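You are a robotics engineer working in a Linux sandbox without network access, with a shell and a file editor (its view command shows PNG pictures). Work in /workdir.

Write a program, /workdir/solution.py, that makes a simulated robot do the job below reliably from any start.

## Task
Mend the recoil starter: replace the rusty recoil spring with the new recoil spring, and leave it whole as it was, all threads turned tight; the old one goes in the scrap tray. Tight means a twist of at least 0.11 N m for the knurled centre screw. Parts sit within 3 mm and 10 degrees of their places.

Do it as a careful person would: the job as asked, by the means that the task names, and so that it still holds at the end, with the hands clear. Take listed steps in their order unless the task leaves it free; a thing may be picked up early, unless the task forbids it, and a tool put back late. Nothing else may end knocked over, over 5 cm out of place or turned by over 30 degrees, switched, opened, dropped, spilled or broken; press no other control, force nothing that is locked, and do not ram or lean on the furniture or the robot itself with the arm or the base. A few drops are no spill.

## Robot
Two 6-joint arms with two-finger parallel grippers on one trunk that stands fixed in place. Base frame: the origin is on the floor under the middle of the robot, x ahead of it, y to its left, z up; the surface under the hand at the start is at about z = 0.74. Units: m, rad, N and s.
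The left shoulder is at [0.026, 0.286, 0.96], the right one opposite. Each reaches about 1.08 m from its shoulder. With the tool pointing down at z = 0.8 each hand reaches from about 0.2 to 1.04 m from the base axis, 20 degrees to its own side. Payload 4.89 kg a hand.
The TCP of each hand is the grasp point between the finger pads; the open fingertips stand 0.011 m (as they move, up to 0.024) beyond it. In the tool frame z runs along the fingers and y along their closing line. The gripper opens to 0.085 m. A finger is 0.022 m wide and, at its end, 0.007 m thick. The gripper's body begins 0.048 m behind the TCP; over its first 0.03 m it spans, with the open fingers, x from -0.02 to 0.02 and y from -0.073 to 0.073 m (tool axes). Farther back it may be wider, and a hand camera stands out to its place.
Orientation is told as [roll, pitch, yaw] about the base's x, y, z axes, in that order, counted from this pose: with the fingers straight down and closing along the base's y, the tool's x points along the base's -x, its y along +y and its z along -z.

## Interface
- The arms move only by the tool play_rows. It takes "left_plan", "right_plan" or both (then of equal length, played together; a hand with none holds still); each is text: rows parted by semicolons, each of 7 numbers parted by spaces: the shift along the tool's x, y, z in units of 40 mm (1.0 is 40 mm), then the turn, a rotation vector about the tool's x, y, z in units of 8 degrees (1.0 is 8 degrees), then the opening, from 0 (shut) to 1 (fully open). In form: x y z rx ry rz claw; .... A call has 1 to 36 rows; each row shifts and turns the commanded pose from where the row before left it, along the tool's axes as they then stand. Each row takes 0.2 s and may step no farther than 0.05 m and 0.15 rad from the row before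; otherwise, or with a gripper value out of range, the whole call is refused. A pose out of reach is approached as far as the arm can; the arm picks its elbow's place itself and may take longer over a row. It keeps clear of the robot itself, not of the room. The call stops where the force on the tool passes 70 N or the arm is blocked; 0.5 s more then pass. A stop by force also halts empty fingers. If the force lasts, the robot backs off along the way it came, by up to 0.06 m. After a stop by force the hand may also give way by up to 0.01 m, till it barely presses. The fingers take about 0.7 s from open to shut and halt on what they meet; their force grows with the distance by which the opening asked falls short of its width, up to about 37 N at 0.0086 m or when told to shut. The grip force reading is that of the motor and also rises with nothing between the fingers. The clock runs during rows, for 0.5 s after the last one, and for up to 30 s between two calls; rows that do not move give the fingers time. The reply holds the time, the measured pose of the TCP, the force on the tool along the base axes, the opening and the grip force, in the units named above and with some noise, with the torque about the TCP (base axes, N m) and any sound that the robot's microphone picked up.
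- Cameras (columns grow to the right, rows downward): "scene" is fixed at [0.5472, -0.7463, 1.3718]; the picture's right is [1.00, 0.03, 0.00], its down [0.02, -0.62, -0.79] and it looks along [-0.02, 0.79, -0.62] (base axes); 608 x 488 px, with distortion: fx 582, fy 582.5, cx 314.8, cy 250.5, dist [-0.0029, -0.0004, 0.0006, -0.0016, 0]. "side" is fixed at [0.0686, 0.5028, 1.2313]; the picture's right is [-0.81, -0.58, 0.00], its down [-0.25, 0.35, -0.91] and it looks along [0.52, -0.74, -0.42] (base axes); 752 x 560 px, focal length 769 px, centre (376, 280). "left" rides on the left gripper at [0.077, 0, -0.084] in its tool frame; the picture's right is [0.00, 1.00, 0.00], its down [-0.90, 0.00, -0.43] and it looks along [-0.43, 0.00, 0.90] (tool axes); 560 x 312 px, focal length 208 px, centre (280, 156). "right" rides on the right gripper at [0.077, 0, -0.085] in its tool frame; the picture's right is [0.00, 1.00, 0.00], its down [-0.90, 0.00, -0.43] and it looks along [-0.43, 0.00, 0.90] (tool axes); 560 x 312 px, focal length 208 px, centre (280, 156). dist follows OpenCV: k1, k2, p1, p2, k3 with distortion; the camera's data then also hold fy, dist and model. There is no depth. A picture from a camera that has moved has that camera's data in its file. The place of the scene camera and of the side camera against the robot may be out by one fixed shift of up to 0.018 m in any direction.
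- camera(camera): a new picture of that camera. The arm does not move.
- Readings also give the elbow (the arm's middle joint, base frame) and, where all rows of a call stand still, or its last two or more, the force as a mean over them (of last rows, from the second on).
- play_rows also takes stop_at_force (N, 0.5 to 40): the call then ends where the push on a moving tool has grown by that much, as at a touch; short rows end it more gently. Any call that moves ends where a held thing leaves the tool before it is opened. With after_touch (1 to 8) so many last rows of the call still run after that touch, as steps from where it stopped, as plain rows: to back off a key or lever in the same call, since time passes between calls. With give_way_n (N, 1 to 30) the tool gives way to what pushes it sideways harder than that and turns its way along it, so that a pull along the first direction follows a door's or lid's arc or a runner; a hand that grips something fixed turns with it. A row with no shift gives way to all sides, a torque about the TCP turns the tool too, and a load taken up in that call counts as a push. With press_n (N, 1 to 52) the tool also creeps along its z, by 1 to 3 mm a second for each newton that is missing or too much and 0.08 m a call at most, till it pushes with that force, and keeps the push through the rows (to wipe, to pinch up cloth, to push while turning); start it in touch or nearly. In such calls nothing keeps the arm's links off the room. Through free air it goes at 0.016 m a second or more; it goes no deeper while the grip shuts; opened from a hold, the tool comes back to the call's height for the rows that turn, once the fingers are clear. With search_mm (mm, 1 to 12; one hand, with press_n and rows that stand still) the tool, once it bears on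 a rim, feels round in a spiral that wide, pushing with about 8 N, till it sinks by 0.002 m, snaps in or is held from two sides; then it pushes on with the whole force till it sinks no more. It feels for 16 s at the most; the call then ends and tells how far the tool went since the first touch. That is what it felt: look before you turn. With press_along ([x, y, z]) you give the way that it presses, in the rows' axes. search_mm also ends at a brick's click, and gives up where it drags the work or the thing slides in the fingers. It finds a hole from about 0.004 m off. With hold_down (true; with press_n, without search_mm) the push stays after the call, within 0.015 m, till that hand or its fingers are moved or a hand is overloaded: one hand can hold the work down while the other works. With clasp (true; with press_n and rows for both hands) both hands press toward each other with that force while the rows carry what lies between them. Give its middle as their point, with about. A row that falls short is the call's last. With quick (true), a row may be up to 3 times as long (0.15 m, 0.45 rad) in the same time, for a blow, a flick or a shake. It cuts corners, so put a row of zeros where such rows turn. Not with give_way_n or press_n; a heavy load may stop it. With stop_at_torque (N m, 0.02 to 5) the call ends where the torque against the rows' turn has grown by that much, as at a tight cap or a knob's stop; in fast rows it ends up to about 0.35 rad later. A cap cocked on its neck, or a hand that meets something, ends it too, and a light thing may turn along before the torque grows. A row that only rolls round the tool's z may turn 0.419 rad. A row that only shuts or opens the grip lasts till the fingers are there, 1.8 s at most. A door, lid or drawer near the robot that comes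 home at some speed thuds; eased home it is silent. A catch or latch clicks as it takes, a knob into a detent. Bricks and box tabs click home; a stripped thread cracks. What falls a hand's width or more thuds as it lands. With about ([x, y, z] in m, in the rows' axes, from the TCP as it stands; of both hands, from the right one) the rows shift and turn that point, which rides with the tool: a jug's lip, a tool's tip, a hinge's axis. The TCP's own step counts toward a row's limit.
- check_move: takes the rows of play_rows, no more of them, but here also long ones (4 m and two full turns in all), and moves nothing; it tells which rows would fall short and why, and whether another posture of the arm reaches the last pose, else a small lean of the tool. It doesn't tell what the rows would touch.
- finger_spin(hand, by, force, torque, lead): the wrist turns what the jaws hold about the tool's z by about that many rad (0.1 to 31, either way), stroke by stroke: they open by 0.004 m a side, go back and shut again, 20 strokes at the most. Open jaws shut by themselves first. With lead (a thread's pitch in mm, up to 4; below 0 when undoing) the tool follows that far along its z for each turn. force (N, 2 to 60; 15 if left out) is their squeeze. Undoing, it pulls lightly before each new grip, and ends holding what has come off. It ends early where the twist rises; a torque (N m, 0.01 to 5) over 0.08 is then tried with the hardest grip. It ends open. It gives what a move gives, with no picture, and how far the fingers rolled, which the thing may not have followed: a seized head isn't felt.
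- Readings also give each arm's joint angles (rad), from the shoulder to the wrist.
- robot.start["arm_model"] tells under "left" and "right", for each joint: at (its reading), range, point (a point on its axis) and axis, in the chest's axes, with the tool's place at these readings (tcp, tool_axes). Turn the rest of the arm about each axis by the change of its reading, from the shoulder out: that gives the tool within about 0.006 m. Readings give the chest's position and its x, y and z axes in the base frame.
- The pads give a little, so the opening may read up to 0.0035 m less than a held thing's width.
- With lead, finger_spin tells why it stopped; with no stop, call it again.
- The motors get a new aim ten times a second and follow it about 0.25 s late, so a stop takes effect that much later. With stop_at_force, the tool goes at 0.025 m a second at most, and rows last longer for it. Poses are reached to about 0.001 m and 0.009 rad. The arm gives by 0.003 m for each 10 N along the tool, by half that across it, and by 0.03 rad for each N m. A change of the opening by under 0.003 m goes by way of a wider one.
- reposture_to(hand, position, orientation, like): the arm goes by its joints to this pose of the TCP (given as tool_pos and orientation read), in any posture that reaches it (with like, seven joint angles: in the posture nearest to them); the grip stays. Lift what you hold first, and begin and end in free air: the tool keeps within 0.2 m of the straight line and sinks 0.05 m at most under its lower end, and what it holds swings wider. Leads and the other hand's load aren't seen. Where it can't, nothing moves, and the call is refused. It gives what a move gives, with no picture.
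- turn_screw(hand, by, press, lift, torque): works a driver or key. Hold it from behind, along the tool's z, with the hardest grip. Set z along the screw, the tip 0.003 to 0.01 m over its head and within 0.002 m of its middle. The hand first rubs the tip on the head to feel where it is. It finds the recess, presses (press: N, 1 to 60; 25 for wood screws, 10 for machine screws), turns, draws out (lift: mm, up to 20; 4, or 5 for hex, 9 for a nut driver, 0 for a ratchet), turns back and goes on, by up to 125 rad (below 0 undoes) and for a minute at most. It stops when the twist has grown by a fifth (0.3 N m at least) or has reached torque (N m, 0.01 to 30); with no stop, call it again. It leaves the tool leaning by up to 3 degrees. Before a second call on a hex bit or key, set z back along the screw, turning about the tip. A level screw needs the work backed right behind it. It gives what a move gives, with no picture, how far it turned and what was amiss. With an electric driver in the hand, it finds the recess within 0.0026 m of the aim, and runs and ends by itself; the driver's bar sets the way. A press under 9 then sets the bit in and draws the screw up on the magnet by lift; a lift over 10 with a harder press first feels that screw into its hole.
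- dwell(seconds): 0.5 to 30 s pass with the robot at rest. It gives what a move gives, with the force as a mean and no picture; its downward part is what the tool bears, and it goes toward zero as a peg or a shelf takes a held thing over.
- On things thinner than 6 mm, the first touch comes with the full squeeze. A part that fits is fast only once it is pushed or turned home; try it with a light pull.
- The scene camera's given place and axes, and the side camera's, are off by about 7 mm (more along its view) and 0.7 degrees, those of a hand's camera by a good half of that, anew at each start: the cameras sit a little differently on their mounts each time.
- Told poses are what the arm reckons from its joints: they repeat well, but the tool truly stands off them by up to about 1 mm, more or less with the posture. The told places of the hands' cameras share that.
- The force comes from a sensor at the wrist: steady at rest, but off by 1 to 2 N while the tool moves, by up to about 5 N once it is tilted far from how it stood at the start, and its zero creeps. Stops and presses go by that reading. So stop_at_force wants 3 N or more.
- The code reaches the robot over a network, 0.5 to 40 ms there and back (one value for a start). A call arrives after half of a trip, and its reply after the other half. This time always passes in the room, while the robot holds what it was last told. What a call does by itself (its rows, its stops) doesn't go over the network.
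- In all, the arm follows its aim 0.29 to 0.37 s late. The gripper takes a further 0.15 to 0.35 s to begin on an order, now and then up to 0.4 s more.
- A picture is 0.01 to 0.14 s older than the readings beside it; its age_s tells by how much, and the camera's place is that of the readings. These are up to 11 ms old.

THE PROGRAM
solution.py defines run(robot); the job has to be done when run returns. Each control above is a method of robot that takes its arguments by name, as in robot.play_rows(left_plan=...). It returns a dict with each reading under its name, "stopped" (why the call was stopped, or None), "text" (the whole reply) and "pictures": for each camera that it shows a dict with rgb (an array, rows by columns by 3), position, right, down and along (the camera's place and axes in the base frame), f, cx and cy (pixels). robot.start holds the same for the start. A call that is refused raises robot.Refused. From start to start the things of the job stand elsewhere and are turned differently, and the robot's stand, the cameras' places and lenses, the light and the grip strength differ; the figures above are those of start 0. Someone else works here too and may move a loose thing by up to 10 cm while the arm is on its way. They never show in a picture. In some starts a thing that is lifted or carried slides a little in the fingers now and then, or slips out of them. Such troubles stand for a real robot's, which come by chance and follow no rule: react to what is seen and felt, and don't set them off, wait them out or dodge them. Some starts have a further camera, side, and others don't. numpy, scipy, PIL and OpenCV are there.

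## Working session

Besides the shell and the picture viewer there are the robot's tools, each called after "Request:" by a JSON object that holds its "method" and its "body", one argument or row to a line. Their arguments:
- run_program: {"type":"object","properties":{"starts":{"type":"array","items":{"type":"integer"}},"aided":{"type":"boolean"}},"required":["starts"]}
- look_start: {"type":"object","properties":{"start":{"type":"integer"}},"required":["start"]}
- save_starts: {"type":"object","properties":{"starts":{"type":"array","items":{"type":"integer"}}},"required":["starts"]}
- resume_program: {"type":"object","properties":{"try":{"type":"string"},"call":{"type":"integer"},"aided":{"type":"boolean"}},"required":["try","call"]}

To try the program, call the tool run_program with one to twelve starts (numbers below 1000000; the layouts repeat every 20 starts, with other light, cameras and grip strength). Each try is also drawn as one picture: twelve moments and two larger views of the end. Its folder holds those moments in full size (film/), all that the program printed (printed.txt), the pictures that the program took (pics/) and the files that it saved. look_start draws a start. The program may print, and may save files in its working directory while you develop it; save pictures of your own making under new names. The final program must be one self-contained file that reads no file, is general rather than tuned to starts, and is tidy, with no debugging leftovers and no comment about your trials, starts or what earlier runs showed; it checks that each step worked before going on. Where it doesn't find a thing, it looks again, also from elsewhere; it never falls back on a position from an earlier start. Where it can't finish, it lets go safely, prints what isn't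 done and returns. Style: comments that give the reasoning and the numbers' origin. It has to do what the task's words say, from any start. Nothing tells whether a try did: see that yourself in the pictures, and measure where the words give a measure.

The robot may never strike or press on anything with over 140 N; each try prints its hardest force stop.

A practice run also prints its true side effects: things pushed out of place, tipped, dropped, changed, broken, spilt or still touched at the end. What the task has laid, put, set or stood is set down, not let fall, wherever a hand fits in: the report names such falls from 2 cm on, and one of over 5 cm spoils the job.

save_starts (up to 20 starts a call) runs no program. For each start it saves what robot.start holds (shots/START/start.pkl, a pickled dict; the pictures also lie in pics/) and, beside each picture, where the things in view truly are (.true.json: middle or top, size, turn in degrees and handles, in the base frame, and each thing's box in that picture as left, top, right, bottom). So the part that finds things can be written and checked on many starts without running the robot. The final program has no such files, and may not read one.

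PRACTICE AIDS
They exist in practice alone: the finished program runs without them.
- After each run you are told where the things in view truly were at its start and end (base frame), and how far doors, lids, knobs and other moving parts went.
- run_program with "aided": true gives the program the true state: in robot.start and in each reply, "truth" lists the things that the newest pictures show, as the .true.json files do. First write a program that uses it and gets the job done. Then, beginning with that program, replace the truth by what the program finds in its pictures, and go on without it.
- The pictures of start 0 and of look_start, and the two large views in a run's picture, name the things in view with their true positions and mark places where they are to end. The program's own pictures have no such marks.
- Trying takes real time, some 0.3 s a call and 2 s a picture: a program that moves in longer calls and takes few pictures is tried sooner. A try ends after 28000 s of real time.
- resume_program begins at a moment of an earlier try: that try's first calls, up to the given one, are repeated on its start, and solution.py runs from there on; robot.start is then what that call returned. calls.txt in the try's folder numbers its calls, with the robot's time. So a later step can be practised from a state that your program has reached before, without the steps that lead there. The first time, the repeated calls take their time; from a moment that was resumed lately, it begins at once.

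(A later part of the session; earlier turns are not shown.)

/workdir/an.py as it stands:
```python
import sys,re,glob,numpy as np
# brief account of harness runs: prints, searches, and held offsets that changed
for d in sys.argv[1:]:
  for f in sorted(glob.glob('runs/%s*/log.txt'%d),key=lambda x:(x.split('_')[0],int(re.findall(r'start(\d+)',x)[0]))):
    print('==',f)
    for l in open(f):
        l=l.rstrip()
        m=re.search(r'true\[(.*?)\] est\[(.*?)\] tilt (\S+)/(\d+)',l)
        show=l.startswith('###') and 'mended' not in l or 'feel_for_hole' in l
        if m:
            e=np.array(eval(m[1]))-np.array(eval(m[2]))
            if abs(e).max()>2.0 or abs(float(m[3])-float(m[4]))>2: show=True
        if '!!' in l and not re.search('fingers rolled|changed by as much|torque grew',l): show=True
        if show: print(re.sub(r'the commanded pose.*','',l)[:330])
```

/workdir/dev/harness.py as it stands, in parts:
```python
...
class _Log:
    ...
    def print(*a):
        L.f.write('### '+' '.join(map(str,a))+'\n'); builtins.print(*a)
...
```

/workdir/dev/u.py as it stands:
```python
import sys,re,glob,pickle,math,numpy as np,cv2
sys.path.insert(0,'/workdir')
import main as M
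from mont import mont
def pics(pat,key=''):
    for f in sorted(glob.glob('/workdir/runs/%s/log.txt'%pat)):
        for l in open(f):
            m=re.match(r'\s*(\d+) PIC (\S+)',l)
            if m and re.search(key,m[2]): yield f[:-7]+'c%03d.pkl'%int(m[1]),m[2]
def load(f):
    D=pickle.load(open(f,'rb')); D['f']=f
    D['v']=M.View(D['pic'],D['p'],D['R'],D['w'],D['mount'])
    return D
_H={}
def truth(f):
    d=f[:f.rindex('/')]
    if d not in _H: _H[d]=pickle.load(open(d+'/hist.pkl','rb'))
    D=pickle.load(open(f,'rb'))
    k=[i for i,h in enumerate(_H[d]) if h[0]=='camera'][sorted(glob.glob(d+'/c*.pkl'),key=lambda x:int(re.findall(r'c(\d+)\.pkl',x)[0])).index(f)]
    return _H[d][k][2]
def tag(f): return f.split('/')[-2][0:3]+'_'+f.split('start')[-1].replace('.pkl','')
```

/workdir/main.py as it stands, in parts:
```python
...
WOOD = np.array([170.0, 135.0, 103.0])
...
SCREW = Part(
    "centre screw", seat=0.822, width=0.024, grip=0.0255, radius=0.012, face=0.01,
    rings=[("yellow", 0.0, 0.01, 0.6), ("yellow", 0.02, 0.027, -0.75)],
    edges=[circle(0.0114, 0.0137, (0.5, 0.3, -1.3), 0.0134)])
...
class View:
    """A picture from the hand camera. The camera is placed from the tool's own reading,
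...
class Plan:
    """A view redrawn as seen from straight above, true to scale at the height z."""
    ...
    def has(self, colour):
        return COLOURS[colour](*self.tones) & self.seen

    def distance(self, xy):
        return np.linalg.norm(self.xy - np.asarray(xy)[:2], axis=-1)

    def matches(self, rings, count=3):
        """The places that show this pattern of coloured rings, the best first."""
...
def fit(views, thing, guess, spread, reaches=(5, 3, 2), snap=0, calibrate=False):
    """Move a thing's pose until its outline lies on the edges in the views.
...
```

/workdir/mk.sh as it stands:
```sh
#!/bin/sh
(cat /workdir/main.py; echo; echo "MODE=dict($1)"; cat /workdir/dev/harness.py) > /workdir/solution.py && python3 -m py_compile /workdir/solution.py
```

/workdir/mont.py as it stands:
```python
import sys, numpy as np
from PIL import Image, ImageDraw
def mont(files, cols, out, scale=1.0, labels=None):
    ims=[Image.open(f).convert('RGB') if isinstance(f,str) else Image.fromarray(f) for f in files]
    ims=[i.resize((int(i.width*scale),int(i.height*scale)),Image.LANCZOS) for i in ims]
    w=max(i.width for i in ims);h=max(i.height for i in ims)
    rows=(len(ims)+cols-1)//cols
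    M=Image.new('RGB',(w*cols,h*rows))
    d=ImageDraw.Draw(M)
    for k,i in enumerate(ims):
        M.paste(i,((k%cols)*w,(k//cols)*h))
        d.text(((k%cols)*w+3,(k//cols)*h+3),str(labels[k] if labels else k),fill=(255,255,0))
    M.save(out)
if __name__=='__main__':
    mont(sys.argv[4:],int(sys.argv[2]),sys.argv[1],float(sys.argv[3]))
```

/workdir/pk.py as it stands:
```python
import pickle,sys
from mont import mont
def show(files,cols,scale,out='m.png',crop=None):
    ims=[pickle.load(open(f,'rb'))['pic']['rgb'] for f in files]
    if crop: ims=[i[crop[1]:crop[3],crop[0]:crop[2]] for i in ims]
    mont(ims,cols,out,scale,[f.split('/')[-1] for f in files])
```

```bash
cd /workdir/runs/027_start103 && ls . pics | head -80; tail -62 calls.txt | cut -c1-200 | head -30
```

```text
.:
calls.txt
film
film.png
pics
printed.txt
solution.py

pics:
000_left.json
000_left.png
000_right.json
000_right.png
000_scene.json
000_scene.png
000_side.json
000_side.png
008_left.json
008_left.png
012_left.json
012_left.png
015_left.json
015_left.png
019_left.json
019_left.png
022_left.json
022_left.png
025_left.json
025_left.png
028_left.json
028_left.png
033_left.json
033_left.png
036_left.json
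036_left.png
040_left.json
040_left.png
043_left.json
043_left.png
073_left.json
073_left.png
077_left.json
077_left.png
082_left.json
082_left.png
094_left.json
094_left.png
098_left.json
098_left.png
105_left.json
105_left.png
115_left.json
115_left.png
119_left.json
119_left.png
124_left.json
124_left.png
134_left.json
134_left.png
138_left.json
138_left.png
145_left.json
145_left.png
150_left.json
150_left.png
154_left.json
154_left.png
159_left.json
159_left.png
170_left.json
170_left.png
174_left.json
174_left.png
180_left.json
180_left.png
193_left.json
193_left.png
198_left.json
198_left.png
202_left.json
188 528.7 s play_rows
189 529.8 s play_rows
190 531.0 s play_rows
191 533.5 s play_rows
192 533.5 s camera
193 535.0 s play_rows
194 536.6 s play_rows
195 538.9 s play_rows
196 538.9 s camera
197 539.8 s play_rows
198 541.1 s play_rows
199 544.6 s play_rows
200 544.6 s camera
201 546.5 s play_rows
202 548.6 s play_rows
203 549.9 s play_rows
204 554.4 s play_rows
205 557.2 s play_rows
206 558.7 s play_rows
207 560.1 s play_rows
208 626.0 s finger_spin
209 627.5 s play_rows
210 632.6 s play_rows
211 633.9 s play_rows
212 635.2 s play_rows
213 700.2 s finger_spin
214 701.7 s play_rows
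215 707.0 s play_rows
216 708.3 s play_rows
217 709.6 s play_rows
```

```bash
cd /workdir/runs/027_start103 && ls pics | tail -8; tail -34 calls.txt | head -12; f=$(ls pics/*_left.png | tail -1); cat ${f%.png}.json; python3 -c "
import cv2,sys
im=cv2.imread('$f'); cv2.imwrite('/workdir/m.png',cv2.resize(im[60:260,160:400],None,fx=4,fy=4,interpolation=cv2.INTER_CUBIC))"
```

```text
225_left.json
225_left.png
256_left.json
256_left.png
259_left.json
259_left.png
263_left.json
263_left.png
216 708.3 s play_rows
217 709.6 s play_rows
218 724.6 s finger_spin
219 726.4 s play_rows
220 727.9 s play_rows
221 729.1 s play_rows
222 730.4 s play_rows
223 731.9 s play_rows
224 734.6 s play_rows
225 735.9 s play_rows
226 738.4 s play_rows
227 738.4 s camera
{"position": [0.4803, 0.1691, 0.9728], "right": [-0.0039, 1.0, 0.0005], "down": [0.9052, 0.0034, 0.4249], "along": [0.4249, 0.0021, -0.9052], "f": 207.7, "cx": 280.0, "cy": 156.0, "age_s": 0.113}
```

View /workdir/m.png

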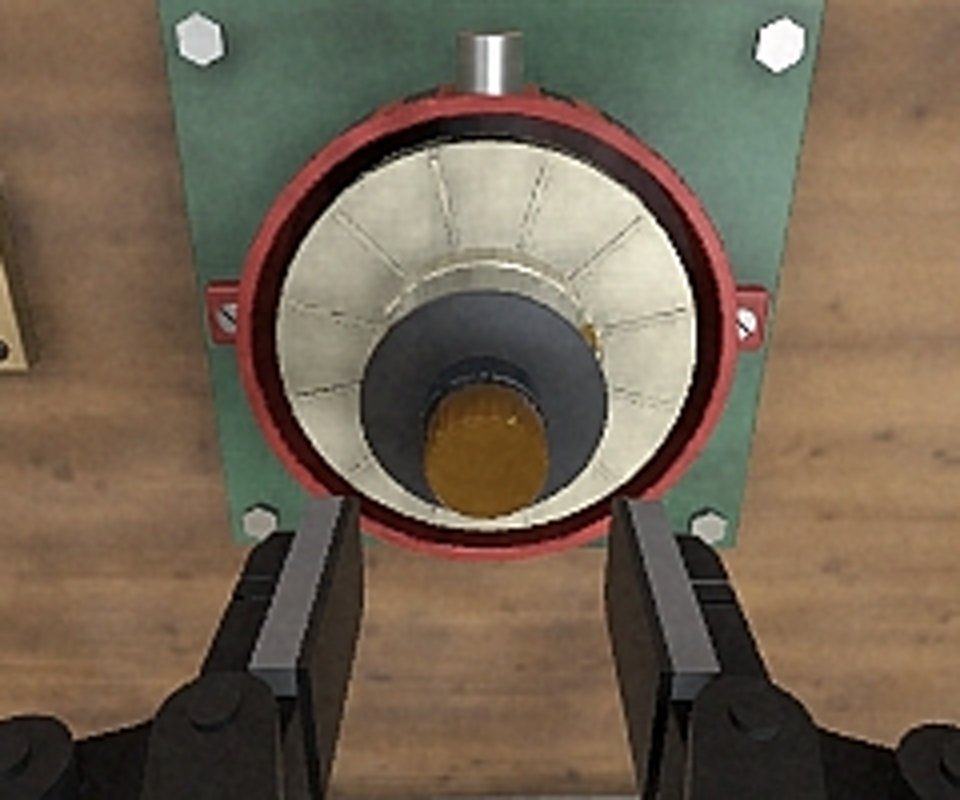

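```bash
cd /workdir && ./mk.sh
```

```text
(no output)
```

Request:
{"method": "run_program", "body": {
  "starts": [103],
  "aided": true
}}

```text
start 103: the program ran to its end; ended at 770 s after 239 calls; force stops 0; side effects: none; picture: runs/028_start103/film.png
truly, at the start (base frame, m): new recoil spring middle [0.389, -0.006, 0.747], turned 168.0 degrees; rope reel middle [0.56, 0.17, 0.785], turned -90.0 degrees; yellow starter pawl middle [0.56, 0.152, 0.8], turned -90.0 degrees; yellow starter pawl middle [0.56, 0.188, 0.8], turned 90.0 degrees; cam plate middle [0.56, 0.17, 0.815], turned -90.0 degrees; knurled centre screw middle [0.56, 0.17, 0.823], turned -90.0 degrees; scrap tray top [0.52, -0.135, 0.744], turned 90.0 degrees; scrap tray middle [0.52, -0.135, 0.754], turned -90.0 degrees; starter leaflet middle [0.866, 0.128, 0.873], turned -87.0 degrees
truly, at the end (base frame, m): new recoil spring middle [0.56, 0.17, 0.761], turned 167.0 degrees; rope reel middle [0.56, 0.17, 0.785], turned -90.0 degrees; yellow starter pawl middle [0.56, 0.151, 0.8], turned -90.0 degrees; yellow starter pawl middle [0.559, 0.188, 0.8], turned 90.0 degrees; cam plate middle [0.56, 0.17, 0.815], turned -90.0 degrees; knurled centre screw middle [0.56, 0.17, 0.823], turned 81.0 degrees; rusty recoil spring middle [0.512, -0.139, 0.75], turned -15.0 degrees; scrap tray top [0.52, -0.135, 0.744], turned 90.0 degrees; starter leaflet middle [0.866, 0.128, 0.873], turned -87.0 degrees; scrap tray middle [0.52, -0.135, 0.754], turned -90.0 degrees; bronze pivot bush middle [0.59, -0.52, 0.757], turned -90.0 degrees; bronze pivot bush middle [0.59, -0.47, 0.757], turned -90.0 degrees; rubber damper middle [0.648, -0.52, 0.756], turned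 -90.0 degrees; rubber damper middle [0.648, -0.47, 0.756], turned -90.0 degrees
Trying again: stopped in row 13 (left hand): the held thing left the tool; the commanded pose is now the measured one.
The starter is mended, and the rusty spring is in the scrap tray.
```

```bash
cd /workdir/dev && cat > v3.py <<'EOF'
from u import *
import json
for f,st in list(pics('028*','screw_home>expect'))+list(pics('024*','screw_home>expect'))+list(pics('020*','screw_home>expect')):
    D=load(f); v=D['v']; post=D['post']
    def rep(v,post):
        plan=M.Plan(v,post,0.002+0.033,0.832)
        d=plan.distance(post)
        ms=list(plan.matches(M.SCREW.rings))
        r,y,vv=[np.median(t[d<0.008]) for t in plan.tones]
        s='r%.2f y%.2f v%.2f in %.2f out %.2f'%(r,y,vv,plan.has('yellow')[d<0.01].mean(),plan.has('yellow')[(d>0.02)&(d<0.027)].mean())
        for xy in ms:
            p,su=M.fit([v],M.SCREW,[*xy,0.822,0,0,0],[0.01,0.01,0,0,0,0],snap=8)
            s+=' fit %s %.2f'%(((p[:2]-post)*1e3).round(1),su)
        return s
    print(tag(f),(D['p'][:2]-post).round(4),rep(v,post))
    if '028' in f:
        j=json.load(open('/workdir/runs/027_start103/pics/256_left.json'))
        print(D['pic']['position'],json.load(open('/workdir/runs/027_start103/pics/256_left.json'))['position'],D['pic']['right'],j['right'])
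        j['rgb']=cv2.imread('/workdir/runs/027_start103/pics/256_left.png')[...,::-1].copy()
        import glob
        g=sorted(glob.glob('/workdir/runs/027_start103/pics/2*_left.png')); print(g)
        for gg in g[-6:]:
            j=json.load(open(gg[:-3]+'json')); j['rgb']=cv2.imread(gg)[...,::-1].copy()
            p=D['p']+np.array(j['position'])-D['pic']['position']
            print(gg[-12:],p.round(4),rep(M.View(j,p,D['R'],D['w'],D['mount']),post))
EOF
python3 v3.py
```

```text
028_103/c238 [-0.0003  0.0001] r0.38 y0.96 v-0.43 in 1.00 out 0.00 fit [-0.3  0.2] 0.69
[0.4836 0.173  0.9643] [0.4842, 0.1759, 0.9643] [ 0.0362  0.9993 -0.0054] [0.0891, 0.996, 0.0044]
['/workdir/runs/027_start103/pics/202_left.png', '/workdir/runs/027_start103/pics/217_left.png', '/workdir/runs/027_start103/pics/221_left.png', '/workdir/runs/027_start103/pics/225_left.png', '/workdir/runs/027_start103/pics/256_left.png', '/workdir/runs/027_start103/pics/259_left.png', '/workdir/runs/027_start103/pics/263_left.png']
217_left.png [0.5579 0.1647 0.8731] r0.01 y0.03 v-0.53 in 0.00 out 0.00
221_left.png [0.5503 0.0011 0.8802] r0.21 y0.29 v0.13 in 0.00 out 0.00
225_left.png [0.5502 0.0009 0.8228] r0.00 y0.00 v-4.91 in 0.00 out 0.00
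256_left.png [0.5601 0.1731 0.88  ] r0.37 y0.95 v-0.42 in 0.99 out 0.00 fit [-0.5  2.6] 0.60
259_left.png [0.5598 0.1659 0.8801] r0.37 y0.95 v-0.42 in 0.89 out 0.00 fit [-0.6 -4.4] 0.58
263_left.png [0.5562 0.1663 0.8885] r0.37 y0.98 v-0.42 in 0.91 out 0.00 fit [ 1.3 -3.9] 0.73
024_0/c225 [ 0.     -0.0001] r0.37 y0.93 v-0.38 in 1.00 out 0.00 fit [-0.3  0.1] 0.75
024_1/c234 [0.     0.0001] r0.36 y0.91 v-0.39 in 1.00 out 0.00 fit [-0.6 -0.1] 0.83
024_12/c234 [-0.  0.] r0.37 y0.96 v-0.39 in 1.00 out 0.00 fit [-0.2 -0.1] 0.90
024_13/c271 [-0.0002 -0.0001] r0.34 y0.78 v-0.38 in 1.00 out 0.01 fit [ 0.4 -0.5] 0.77
024_14/c251 [-0.0003  0.0001] r0.38 y1.00 v-0.46 in 1.00 out 0.00 fit [-0.5  0.1] 0.79
024_15/c244 [-0.     -0.0003] r0.37 y0.94 v-0.37 in 1.00 out 0.00 fit [-0.5 -0.4] 0.79
024_16/c249 [-0.0003 -0.0001] r0.40 y0.94 v-0.41 in 1.00 out 0.00 fit [-0.3  0.1] 0.65
024_17/c237 [-0.0001 -0.0001] r0.37 y0.89 v-0.35 in 1.00 out 0.00 fit [-0.6 -0. ] 0.73
024_18/c257 [-0.0001 -0.0002] r0.36 y0.90 v-0.34 in 1.00 out 0.00 fit [-0.2  0.1] 0.83
024_19/c231 [ 0.0001 -0.0004] r0.36 y0.93 v-0.37 in 1.00 out 0.00 fit [-0.3 -0.2] 0.79
024_5/c230 [-0.0004 -0.    ] r0.37 y0.94 v-0.40 in 1.00 out 0.00 fit [-0.1 -0. ] 0.69
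020_2/c241 [-0.0002  0.0001] r0.37 y0.94 v-0.37 in 1.00 out 0.00 fit [-0.2  0.1] 0.75
020_6/c238 [-0.0001 -0.    ] r0.39 y0.93 v-0.37 in 1.00 out 0.00 fit [ 0.3 -0.1] 0.71
```

```bash
cd /workdir && python3 an.py 028; grep -n -B8 -A14 'left the tool' runs/028_start103/log.txt | cut -c1-230 | head -40
```

```text
== runs/028_start103/log.txt
116  400.8 into_tray>carry>move p[533.4, -28.7, 857.0] o[0.0, -0.0, 0.0] w0.0 F[1.0, 0.1, -0.2] HELD rusty true[-10.5, 86.3, 112.8] est[-0.2, 0.1, 25.2] tilt 11/0 !! stopped in row 13 (left hand): the held thing left the tool; 
### Trying again: stopped in row 13 (left hand): the held thing left the tool; 
117  402.3 withdraw>grip p[533.5, -27.3, 857.3] o[0.0, -0.0, 0.0] w30.0 F[1.2, -0.5, 0.1] HELD rusty true[-10.4, 84.7, 113.3] est[-0.2, 0.1, 25.2] tilt 11/0
131  429.7 into_tray>lift>move_to_height>move p[545.1, 51.6, 858.5] o[-0.0, 0.0, -1.31] w50.4 F[0.8, 0.4, -1.5] HELD rusty true[6.7, -0.3, 22.0] est[-0.2, 3.6, 26.8] tilt 11/0
132  432.8 into_tray>carry>move p[519.3, -139.6, 858.6] o[-0.01, 0.0, -0.01] w50.4 F[0.4, 0.0, -1.2] HELD rusty true[7.3, -0.2, 22.1] est[-0.2, 3.6, 26.8] tilt 11/0
134  437.6 into_tray>lower>move_to_height>move p[519.2, -138.9, 770.3] o[-0.01, 0.0, -0.01] w50.4 F[0.8, -0.3, -0.2] HELD rusty true[7.2, 0.0, 21.8] est[-0.2, 3.6, 26.8] tilt 10/0 !! stopped in row 20 (left hand): the force on the tool changed by as much as was asked; 
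135  438.9 into_tray>release>grip p[519.2, -139.0, 770.3] o[-0.01, 0.0, -0.01] w66.8 F[0.2, -0.1, 0.6] HELD rusty true[7.2, 0.2, 26.8] est[-0.2, 3.6, 26.8] tilt 0/0
108-108  385.3 take>settle>move p[560.2, 170.3, 814.2] o[0.0, 0.0, 0.0] w66.0 F[0.0, -0.2, 0.4]
109-109  386.6 take>settle>move p[559.3, 170.7, 814.4] o[0.0, 0.0, 0.0] w66.0 F[0.2, 0.0, 0.2]
110-110 PIC take>look
111-111  388.3 take>settle>move p[560.4, 170.2, 799.8] o[0.0, 0.0, 0.0] w66.0 F[0.6, -0.1, 0.3]
112-112  389.6 take>settle>move p[559.7, 170.0, 799.2] o[0.0, 0.0, 0.0] w66.0 F[0.3, 0.2, 0.1]
113-113  391.4 take>move p[559.6, 169.8, 779.1] o[0.0, 0.0, 0.0] w66.0 F[0.5, -0.1, -0.2]
114-114  393.6 take>close_on>grip p[559.6, 169.9, 779.2] o[0.0, 0.0, 0.0] w52.0 F[0.7, -0.1, 0.5]
115-115  397.9 into_tray>lift>move_to_height>move p[559.3, 170.0, 857.6] o[0.0, 0.0, 0.0] w52.0 F[0.3, 0.0, -1.2] HELD rusty true[0.3, -0.1, 25.1] est[-0.2, 0.1, 25.2] tilt 0/0
116:116  400.8 into_tray>carry>move p[533.4, -28.7, 857.0] o[0.0, -0.0, 0.0] w0.0 F[1.0, 0.1, -0.2] HELD rusty true[-10.5, 86.3, 112.8] est[-0.2, 0.1, 25.2] tilt 11/0 !! stopped in row 13 (left hand): the held thing left the tool;
117:### Trying again: stopped in row 13 (left hand): the held thing left the tool; the commanded pose is now the measured one.
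118-117  402.3 withdraw>grip p[533.5, -27.3, 857.3] o[0.0, -0.0, 0.0] w30.0 F[1.2, -0.5, 0.1] HELD rusty true[-10.4, 84.7, 113.3] est[-0.2, 0.1, 25.2] tilt 11/0
119-118  404.4 withdraw>move_to_height>move p[533.1, -28.1, 880.0] o[0.0, -0.0, 0.0] w30.0 F[0.3, 0.3, -0.1]
120-119  406.1 take>grip p[533.2, -28.0, 880.0] o[0.0, -0.0, 0.0] w66.0 F[0.1, 0.3, -0.1]
121-120  408.6 take>locate>look_down>travel>move p[559.7, 170.5, 880.6] o[0.0, -0.0, 0.0] w66.0 F[0.6, -1.0, 0.3]
122-121 PIC take>locate>look_down>look
123-122  410.5 take>locate>look_down>travel>move p[544.1, 53.2, 880.6] o[-0.0, 0.0, 0.0] w66.0 F[0.5, 0.2, 0.4]
124-123 PIC take>locate>look_down>look
125-124  411.5 take>grip p[544.1, 53.2, 880.6] o[-0.0, 0.0, 0.0] w66.0 F[0.5, 0.0, 0.1]
126-125  414.6 take>move p[545.3, 57.4, 880.6] o[0.0, 0.0, -1.31] w66.0 F[0.3, -0.3, 0.1]
127-126  418.8 take>settle>move p[545.0, 57.0, 801.0] o[0.0, 0.0, -1.31] w66.0 F[0.5, 0.1, 1.0]
128-127 PIC take>look
129-128  420.8 take>settle>move p[545.1, 51.5, 785.2] o[0.0, 0.0, -1.31] w66.0 F[0.6, -0.2, 0.9]
130-129  422.6 take>move p[545.4, 51.5, 765.5] o[0.0, 0.0, -1.31] w66.0 F[0.8, 0.1, 0.4]
131-130  424.8 take>close_on>grip p[541.6, 50.6, 766.8] o[-0.01, 0.0, -1.31] w50.4 F[-11.2, -1.5, 5.2]
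```

```bash
cd /workdir && grep -h -A12 'DROP' runs/025_start28/log.txt | grep -E 'DROP|PIC' | tail -8 | cut -c1-200; grep -h -A12 'DROP' runs/025_start21/log.txt | grep -E 'DROP|PIC' | tail -5| cut -c1-200;  grep -h -A12 'DROP' runs/026_start30/log.txt | grep -E 'DROP|PIC' | tail -5| cut -c1-200; awk '$1>205' runs/024_start9/log.txt | grep PIC | head -5; cat mont.py
```

```text
### DROP call 84 cam plate onto_bench carry 2/11: [-59.0, 120.0] z746 tilt 180 yaw 152.0
 90 PIC take>locate>look_down>look
 94 PIC take>locate>seek>views_from_high>look
126 PIC take>locate>look_down>look
130 PIC take>look
### DROP call 159 rusty spring into_tray carry 11/15: [-164.0, -169.0] z770 tilt 90 yaw -178.0
165 PIC take>locate>look_down>look
169 PIC take>locate>seek>views_from_high>look
### DROP call 215 z808 rope reel onto_post lift 2/19: [-164.0, -134.0] z758 tilt 0 yaw -91.0; [-164.0, -153.0] z773 tilt 0 yaw -93.0; [-164.0, -116.0] z773 tilt 0 yaw 91.0; [-164.0, -135.0] z774 tilt 
221 PIC take>locate>look_down>look
### DROP call 233 z818 rope reel onto_post lift 4/19: [-168.0, -133.0] z758 tilt 0 yaw -90.0; [-168.0, -151.0] z773 tilt 0 yaw -88.0; [-168.0, -114.0] z773 tilt 0 yaw 88.0; [-179.0, -133.0] z774 tilt 
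239 PIC take>locate>look_down>look
243 PIC take>look
211 PIC take>locate>look_down>look
215 PIC take>locate>seek>views_from_high>look
218 PIC take>locate>look_down>look
222 PIC take>locate>seek>views_from_high>look
225 PIC take>locate>look_down>look
import sys, numpy as np
from PIL import Image, ImageDraw
def mont(files, cols, out, scale=1.0, labels=None):
    ims=[Image.open(f).convert('RGB') if isinstance(f,str) else Image.fromarray(f) for f in files]
    ims=[i.resize((int(i.width*scale),int(i.height*scale)),Image.LANCZOS) for i in ims]
    w=max(i.width for i in ims);h=max(i.height for i in ims)
    rows=(len(ims)+cols-1)//cols
    M=Image.new('RGB',(w*cols,h*rows))
    d=ImageDraw.Draw(M)
    for k,i in enumerate(ims):
        M.paste(i,((k%cols)*w,(k//cols)*h))
        d.text(((k%cols)*w+3,(k//cols)*h+3),str(labels[k] if labels else k),fill=(255,255,0))
    M.save(out)
if __name__=='__main__':
    mont(sys.argv[4:],int(sys.argv[2]),sys.argv[1],float(sys.argv[3]))
```

```bash
cd /workdir && python3 -c "
from pk import show
show(['runs/025_start28/c090.pkl','runs/025_start28/c126.pkl','runs/025_start21/c165.pkl','runs/026_start30/c239.pkl','runs/024_start9/c211.pkl','runs/024_start9/c218.pkl'],2,1.7)"
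```

```text
Traceback (most recent call last):
  File "<string>", line 3, in <module>
    show(['runs/025_start28/c090.pkl','runs/025_start28/c126.pkl','runs/025_start21/c165.pkl','runs/026_start30/c239.pkl','runs/024_start9/c211.pkl','runs/024_start9/c218.pkl'],2,1.7)
    ~~~~^^^^^^^^^^^^^^^^^^^^^^^^^^^^^^^^^^^^^^^^^^^^^^^^^^^^^^^^^^^^^^^^^^^^^^^^^^^^^^^^^^^^^^^^^^^^^^^^^^^^^^^^^^^^^^^^^^^^^^^^^^^^^^^^^^^^^^^^^^^^^^^^^^^^^^^^^^^^^^^^^^^^^^^^^^^^^^^
  File "/workdir/pk.py", line 4, in show
    ims=[pickle.load(open(f,'rb'))['pic']['rgb'] for f in files]
                     ~~~~^^^^^^^^
FileNotFoundError: [Errno 2] No such file or directory: 'runs/025_start28/c126.pkl'
```

View /workdir/m.png

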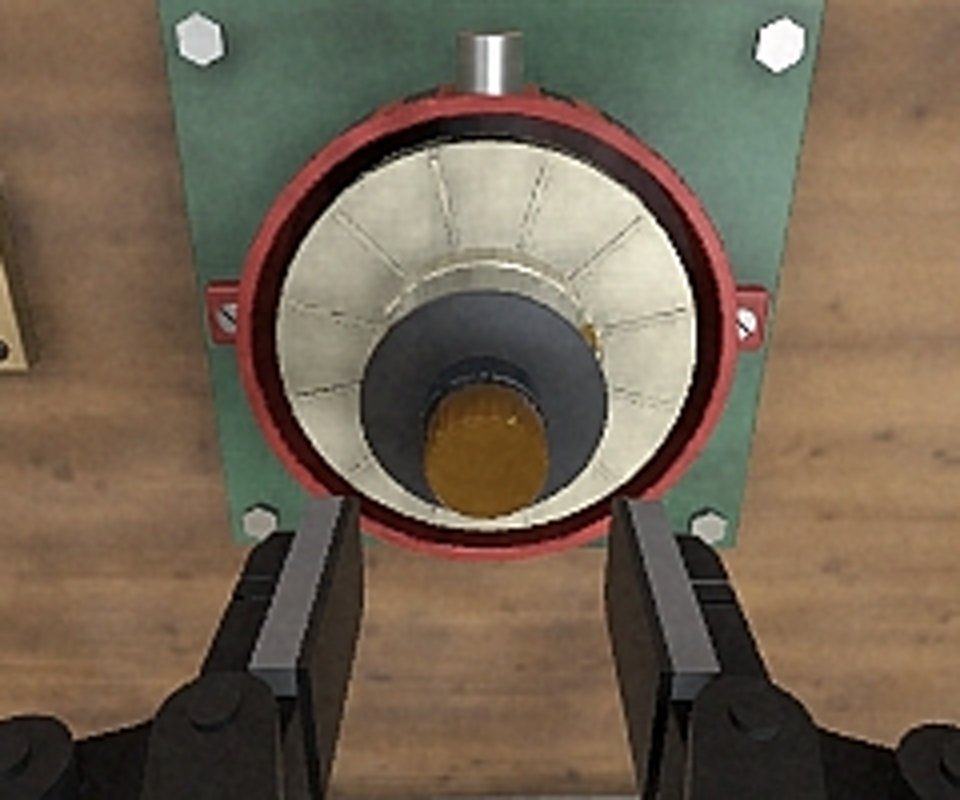

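```bash
cd /workdir && python3 -c "
from pk import show
show(['runs/025_start28/c090.pkl','runs/025_start21/c126.pkl','runs/025_start21/c165.pkl','runs/026_start30/c239.pkl','runs/024_start9/c211.pkl','runs/024_start9/c218.pkl'],2,1.7)"
```

```text
(no output)
```

View /workdir/m.png

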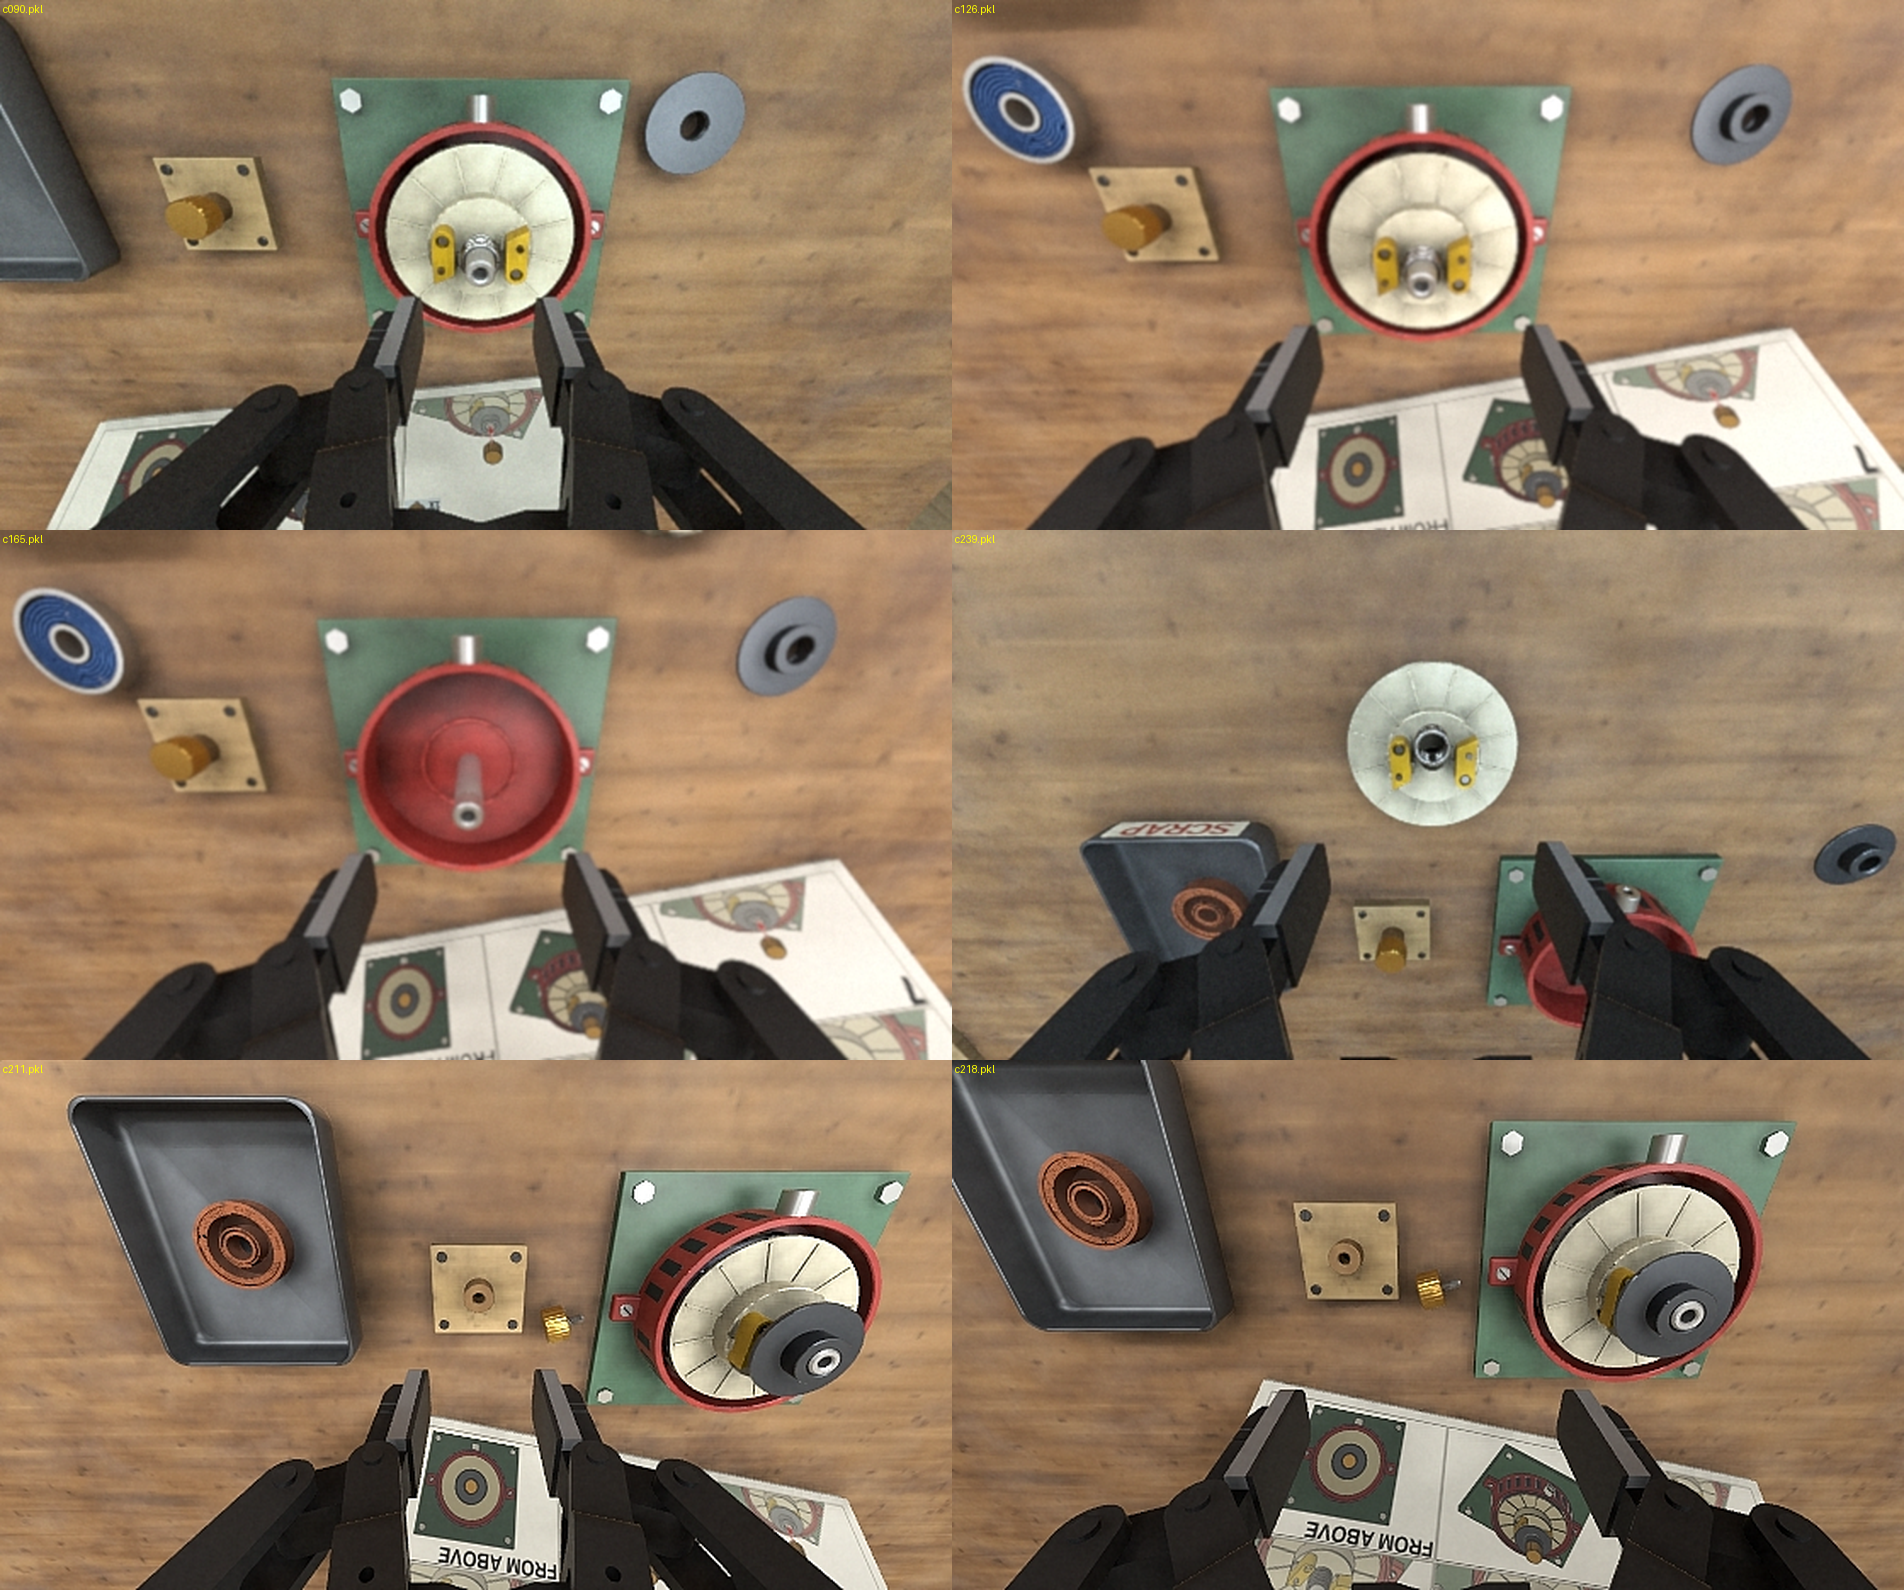

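```bash
cd /workdir/dev && cat > t1.py <<'EOF'
from u import *
def tones(rgb):
    red, green, blue = np.moveaxis(np.log(np.maximum(rgb, 1)), -1, 0)
    return red - green, green - blue, green - math.log(M.WOOD[1])
C=dict(M.COLOURS)
C['metal']=lambda r,y,v:(abs(r)<0.13)&(abs(y)<0.14)
ims=[]
for f,box in [('024_start9/c211',(290,120,370,180)),('024_start9/c218',(240,100,320,160)),('025_start28/c090',(360,30,460,110)),('025_start21/c165',(0,20,100,100)),('026_start30/c239',(240,90,320,150)),('025_start21/c165',(420,30,520,105))]:
    D=load('/workdir/runs/%s.pkl'%f); v=D['v']; t=tones(v.rgb)
    o=np.zeros_like(D['pic']['rgb'])
    for c,col in [('metal',(200,200,200)),('cream',(255,255,200)),('yellow',(255,200,0)),('blue',(0,0,255)),('rust',(255,0,0))]:
        o[C[c](*t)]=col
    o[C['metal'](*t)&C['cream'](*t)]=(255,255,255)
    x0,y0,x1,y1=box
    ims+=[cv2.resize(i[y0:y1,x0:x1],(400,300),interpolation=cv2.INTER_NEAREST) for i in (D['pic']['rgb'],o)]
mont(ims,4,'/workdir/m.png',1)
EOF
python3 t1.py
```

```text
(no output)
```

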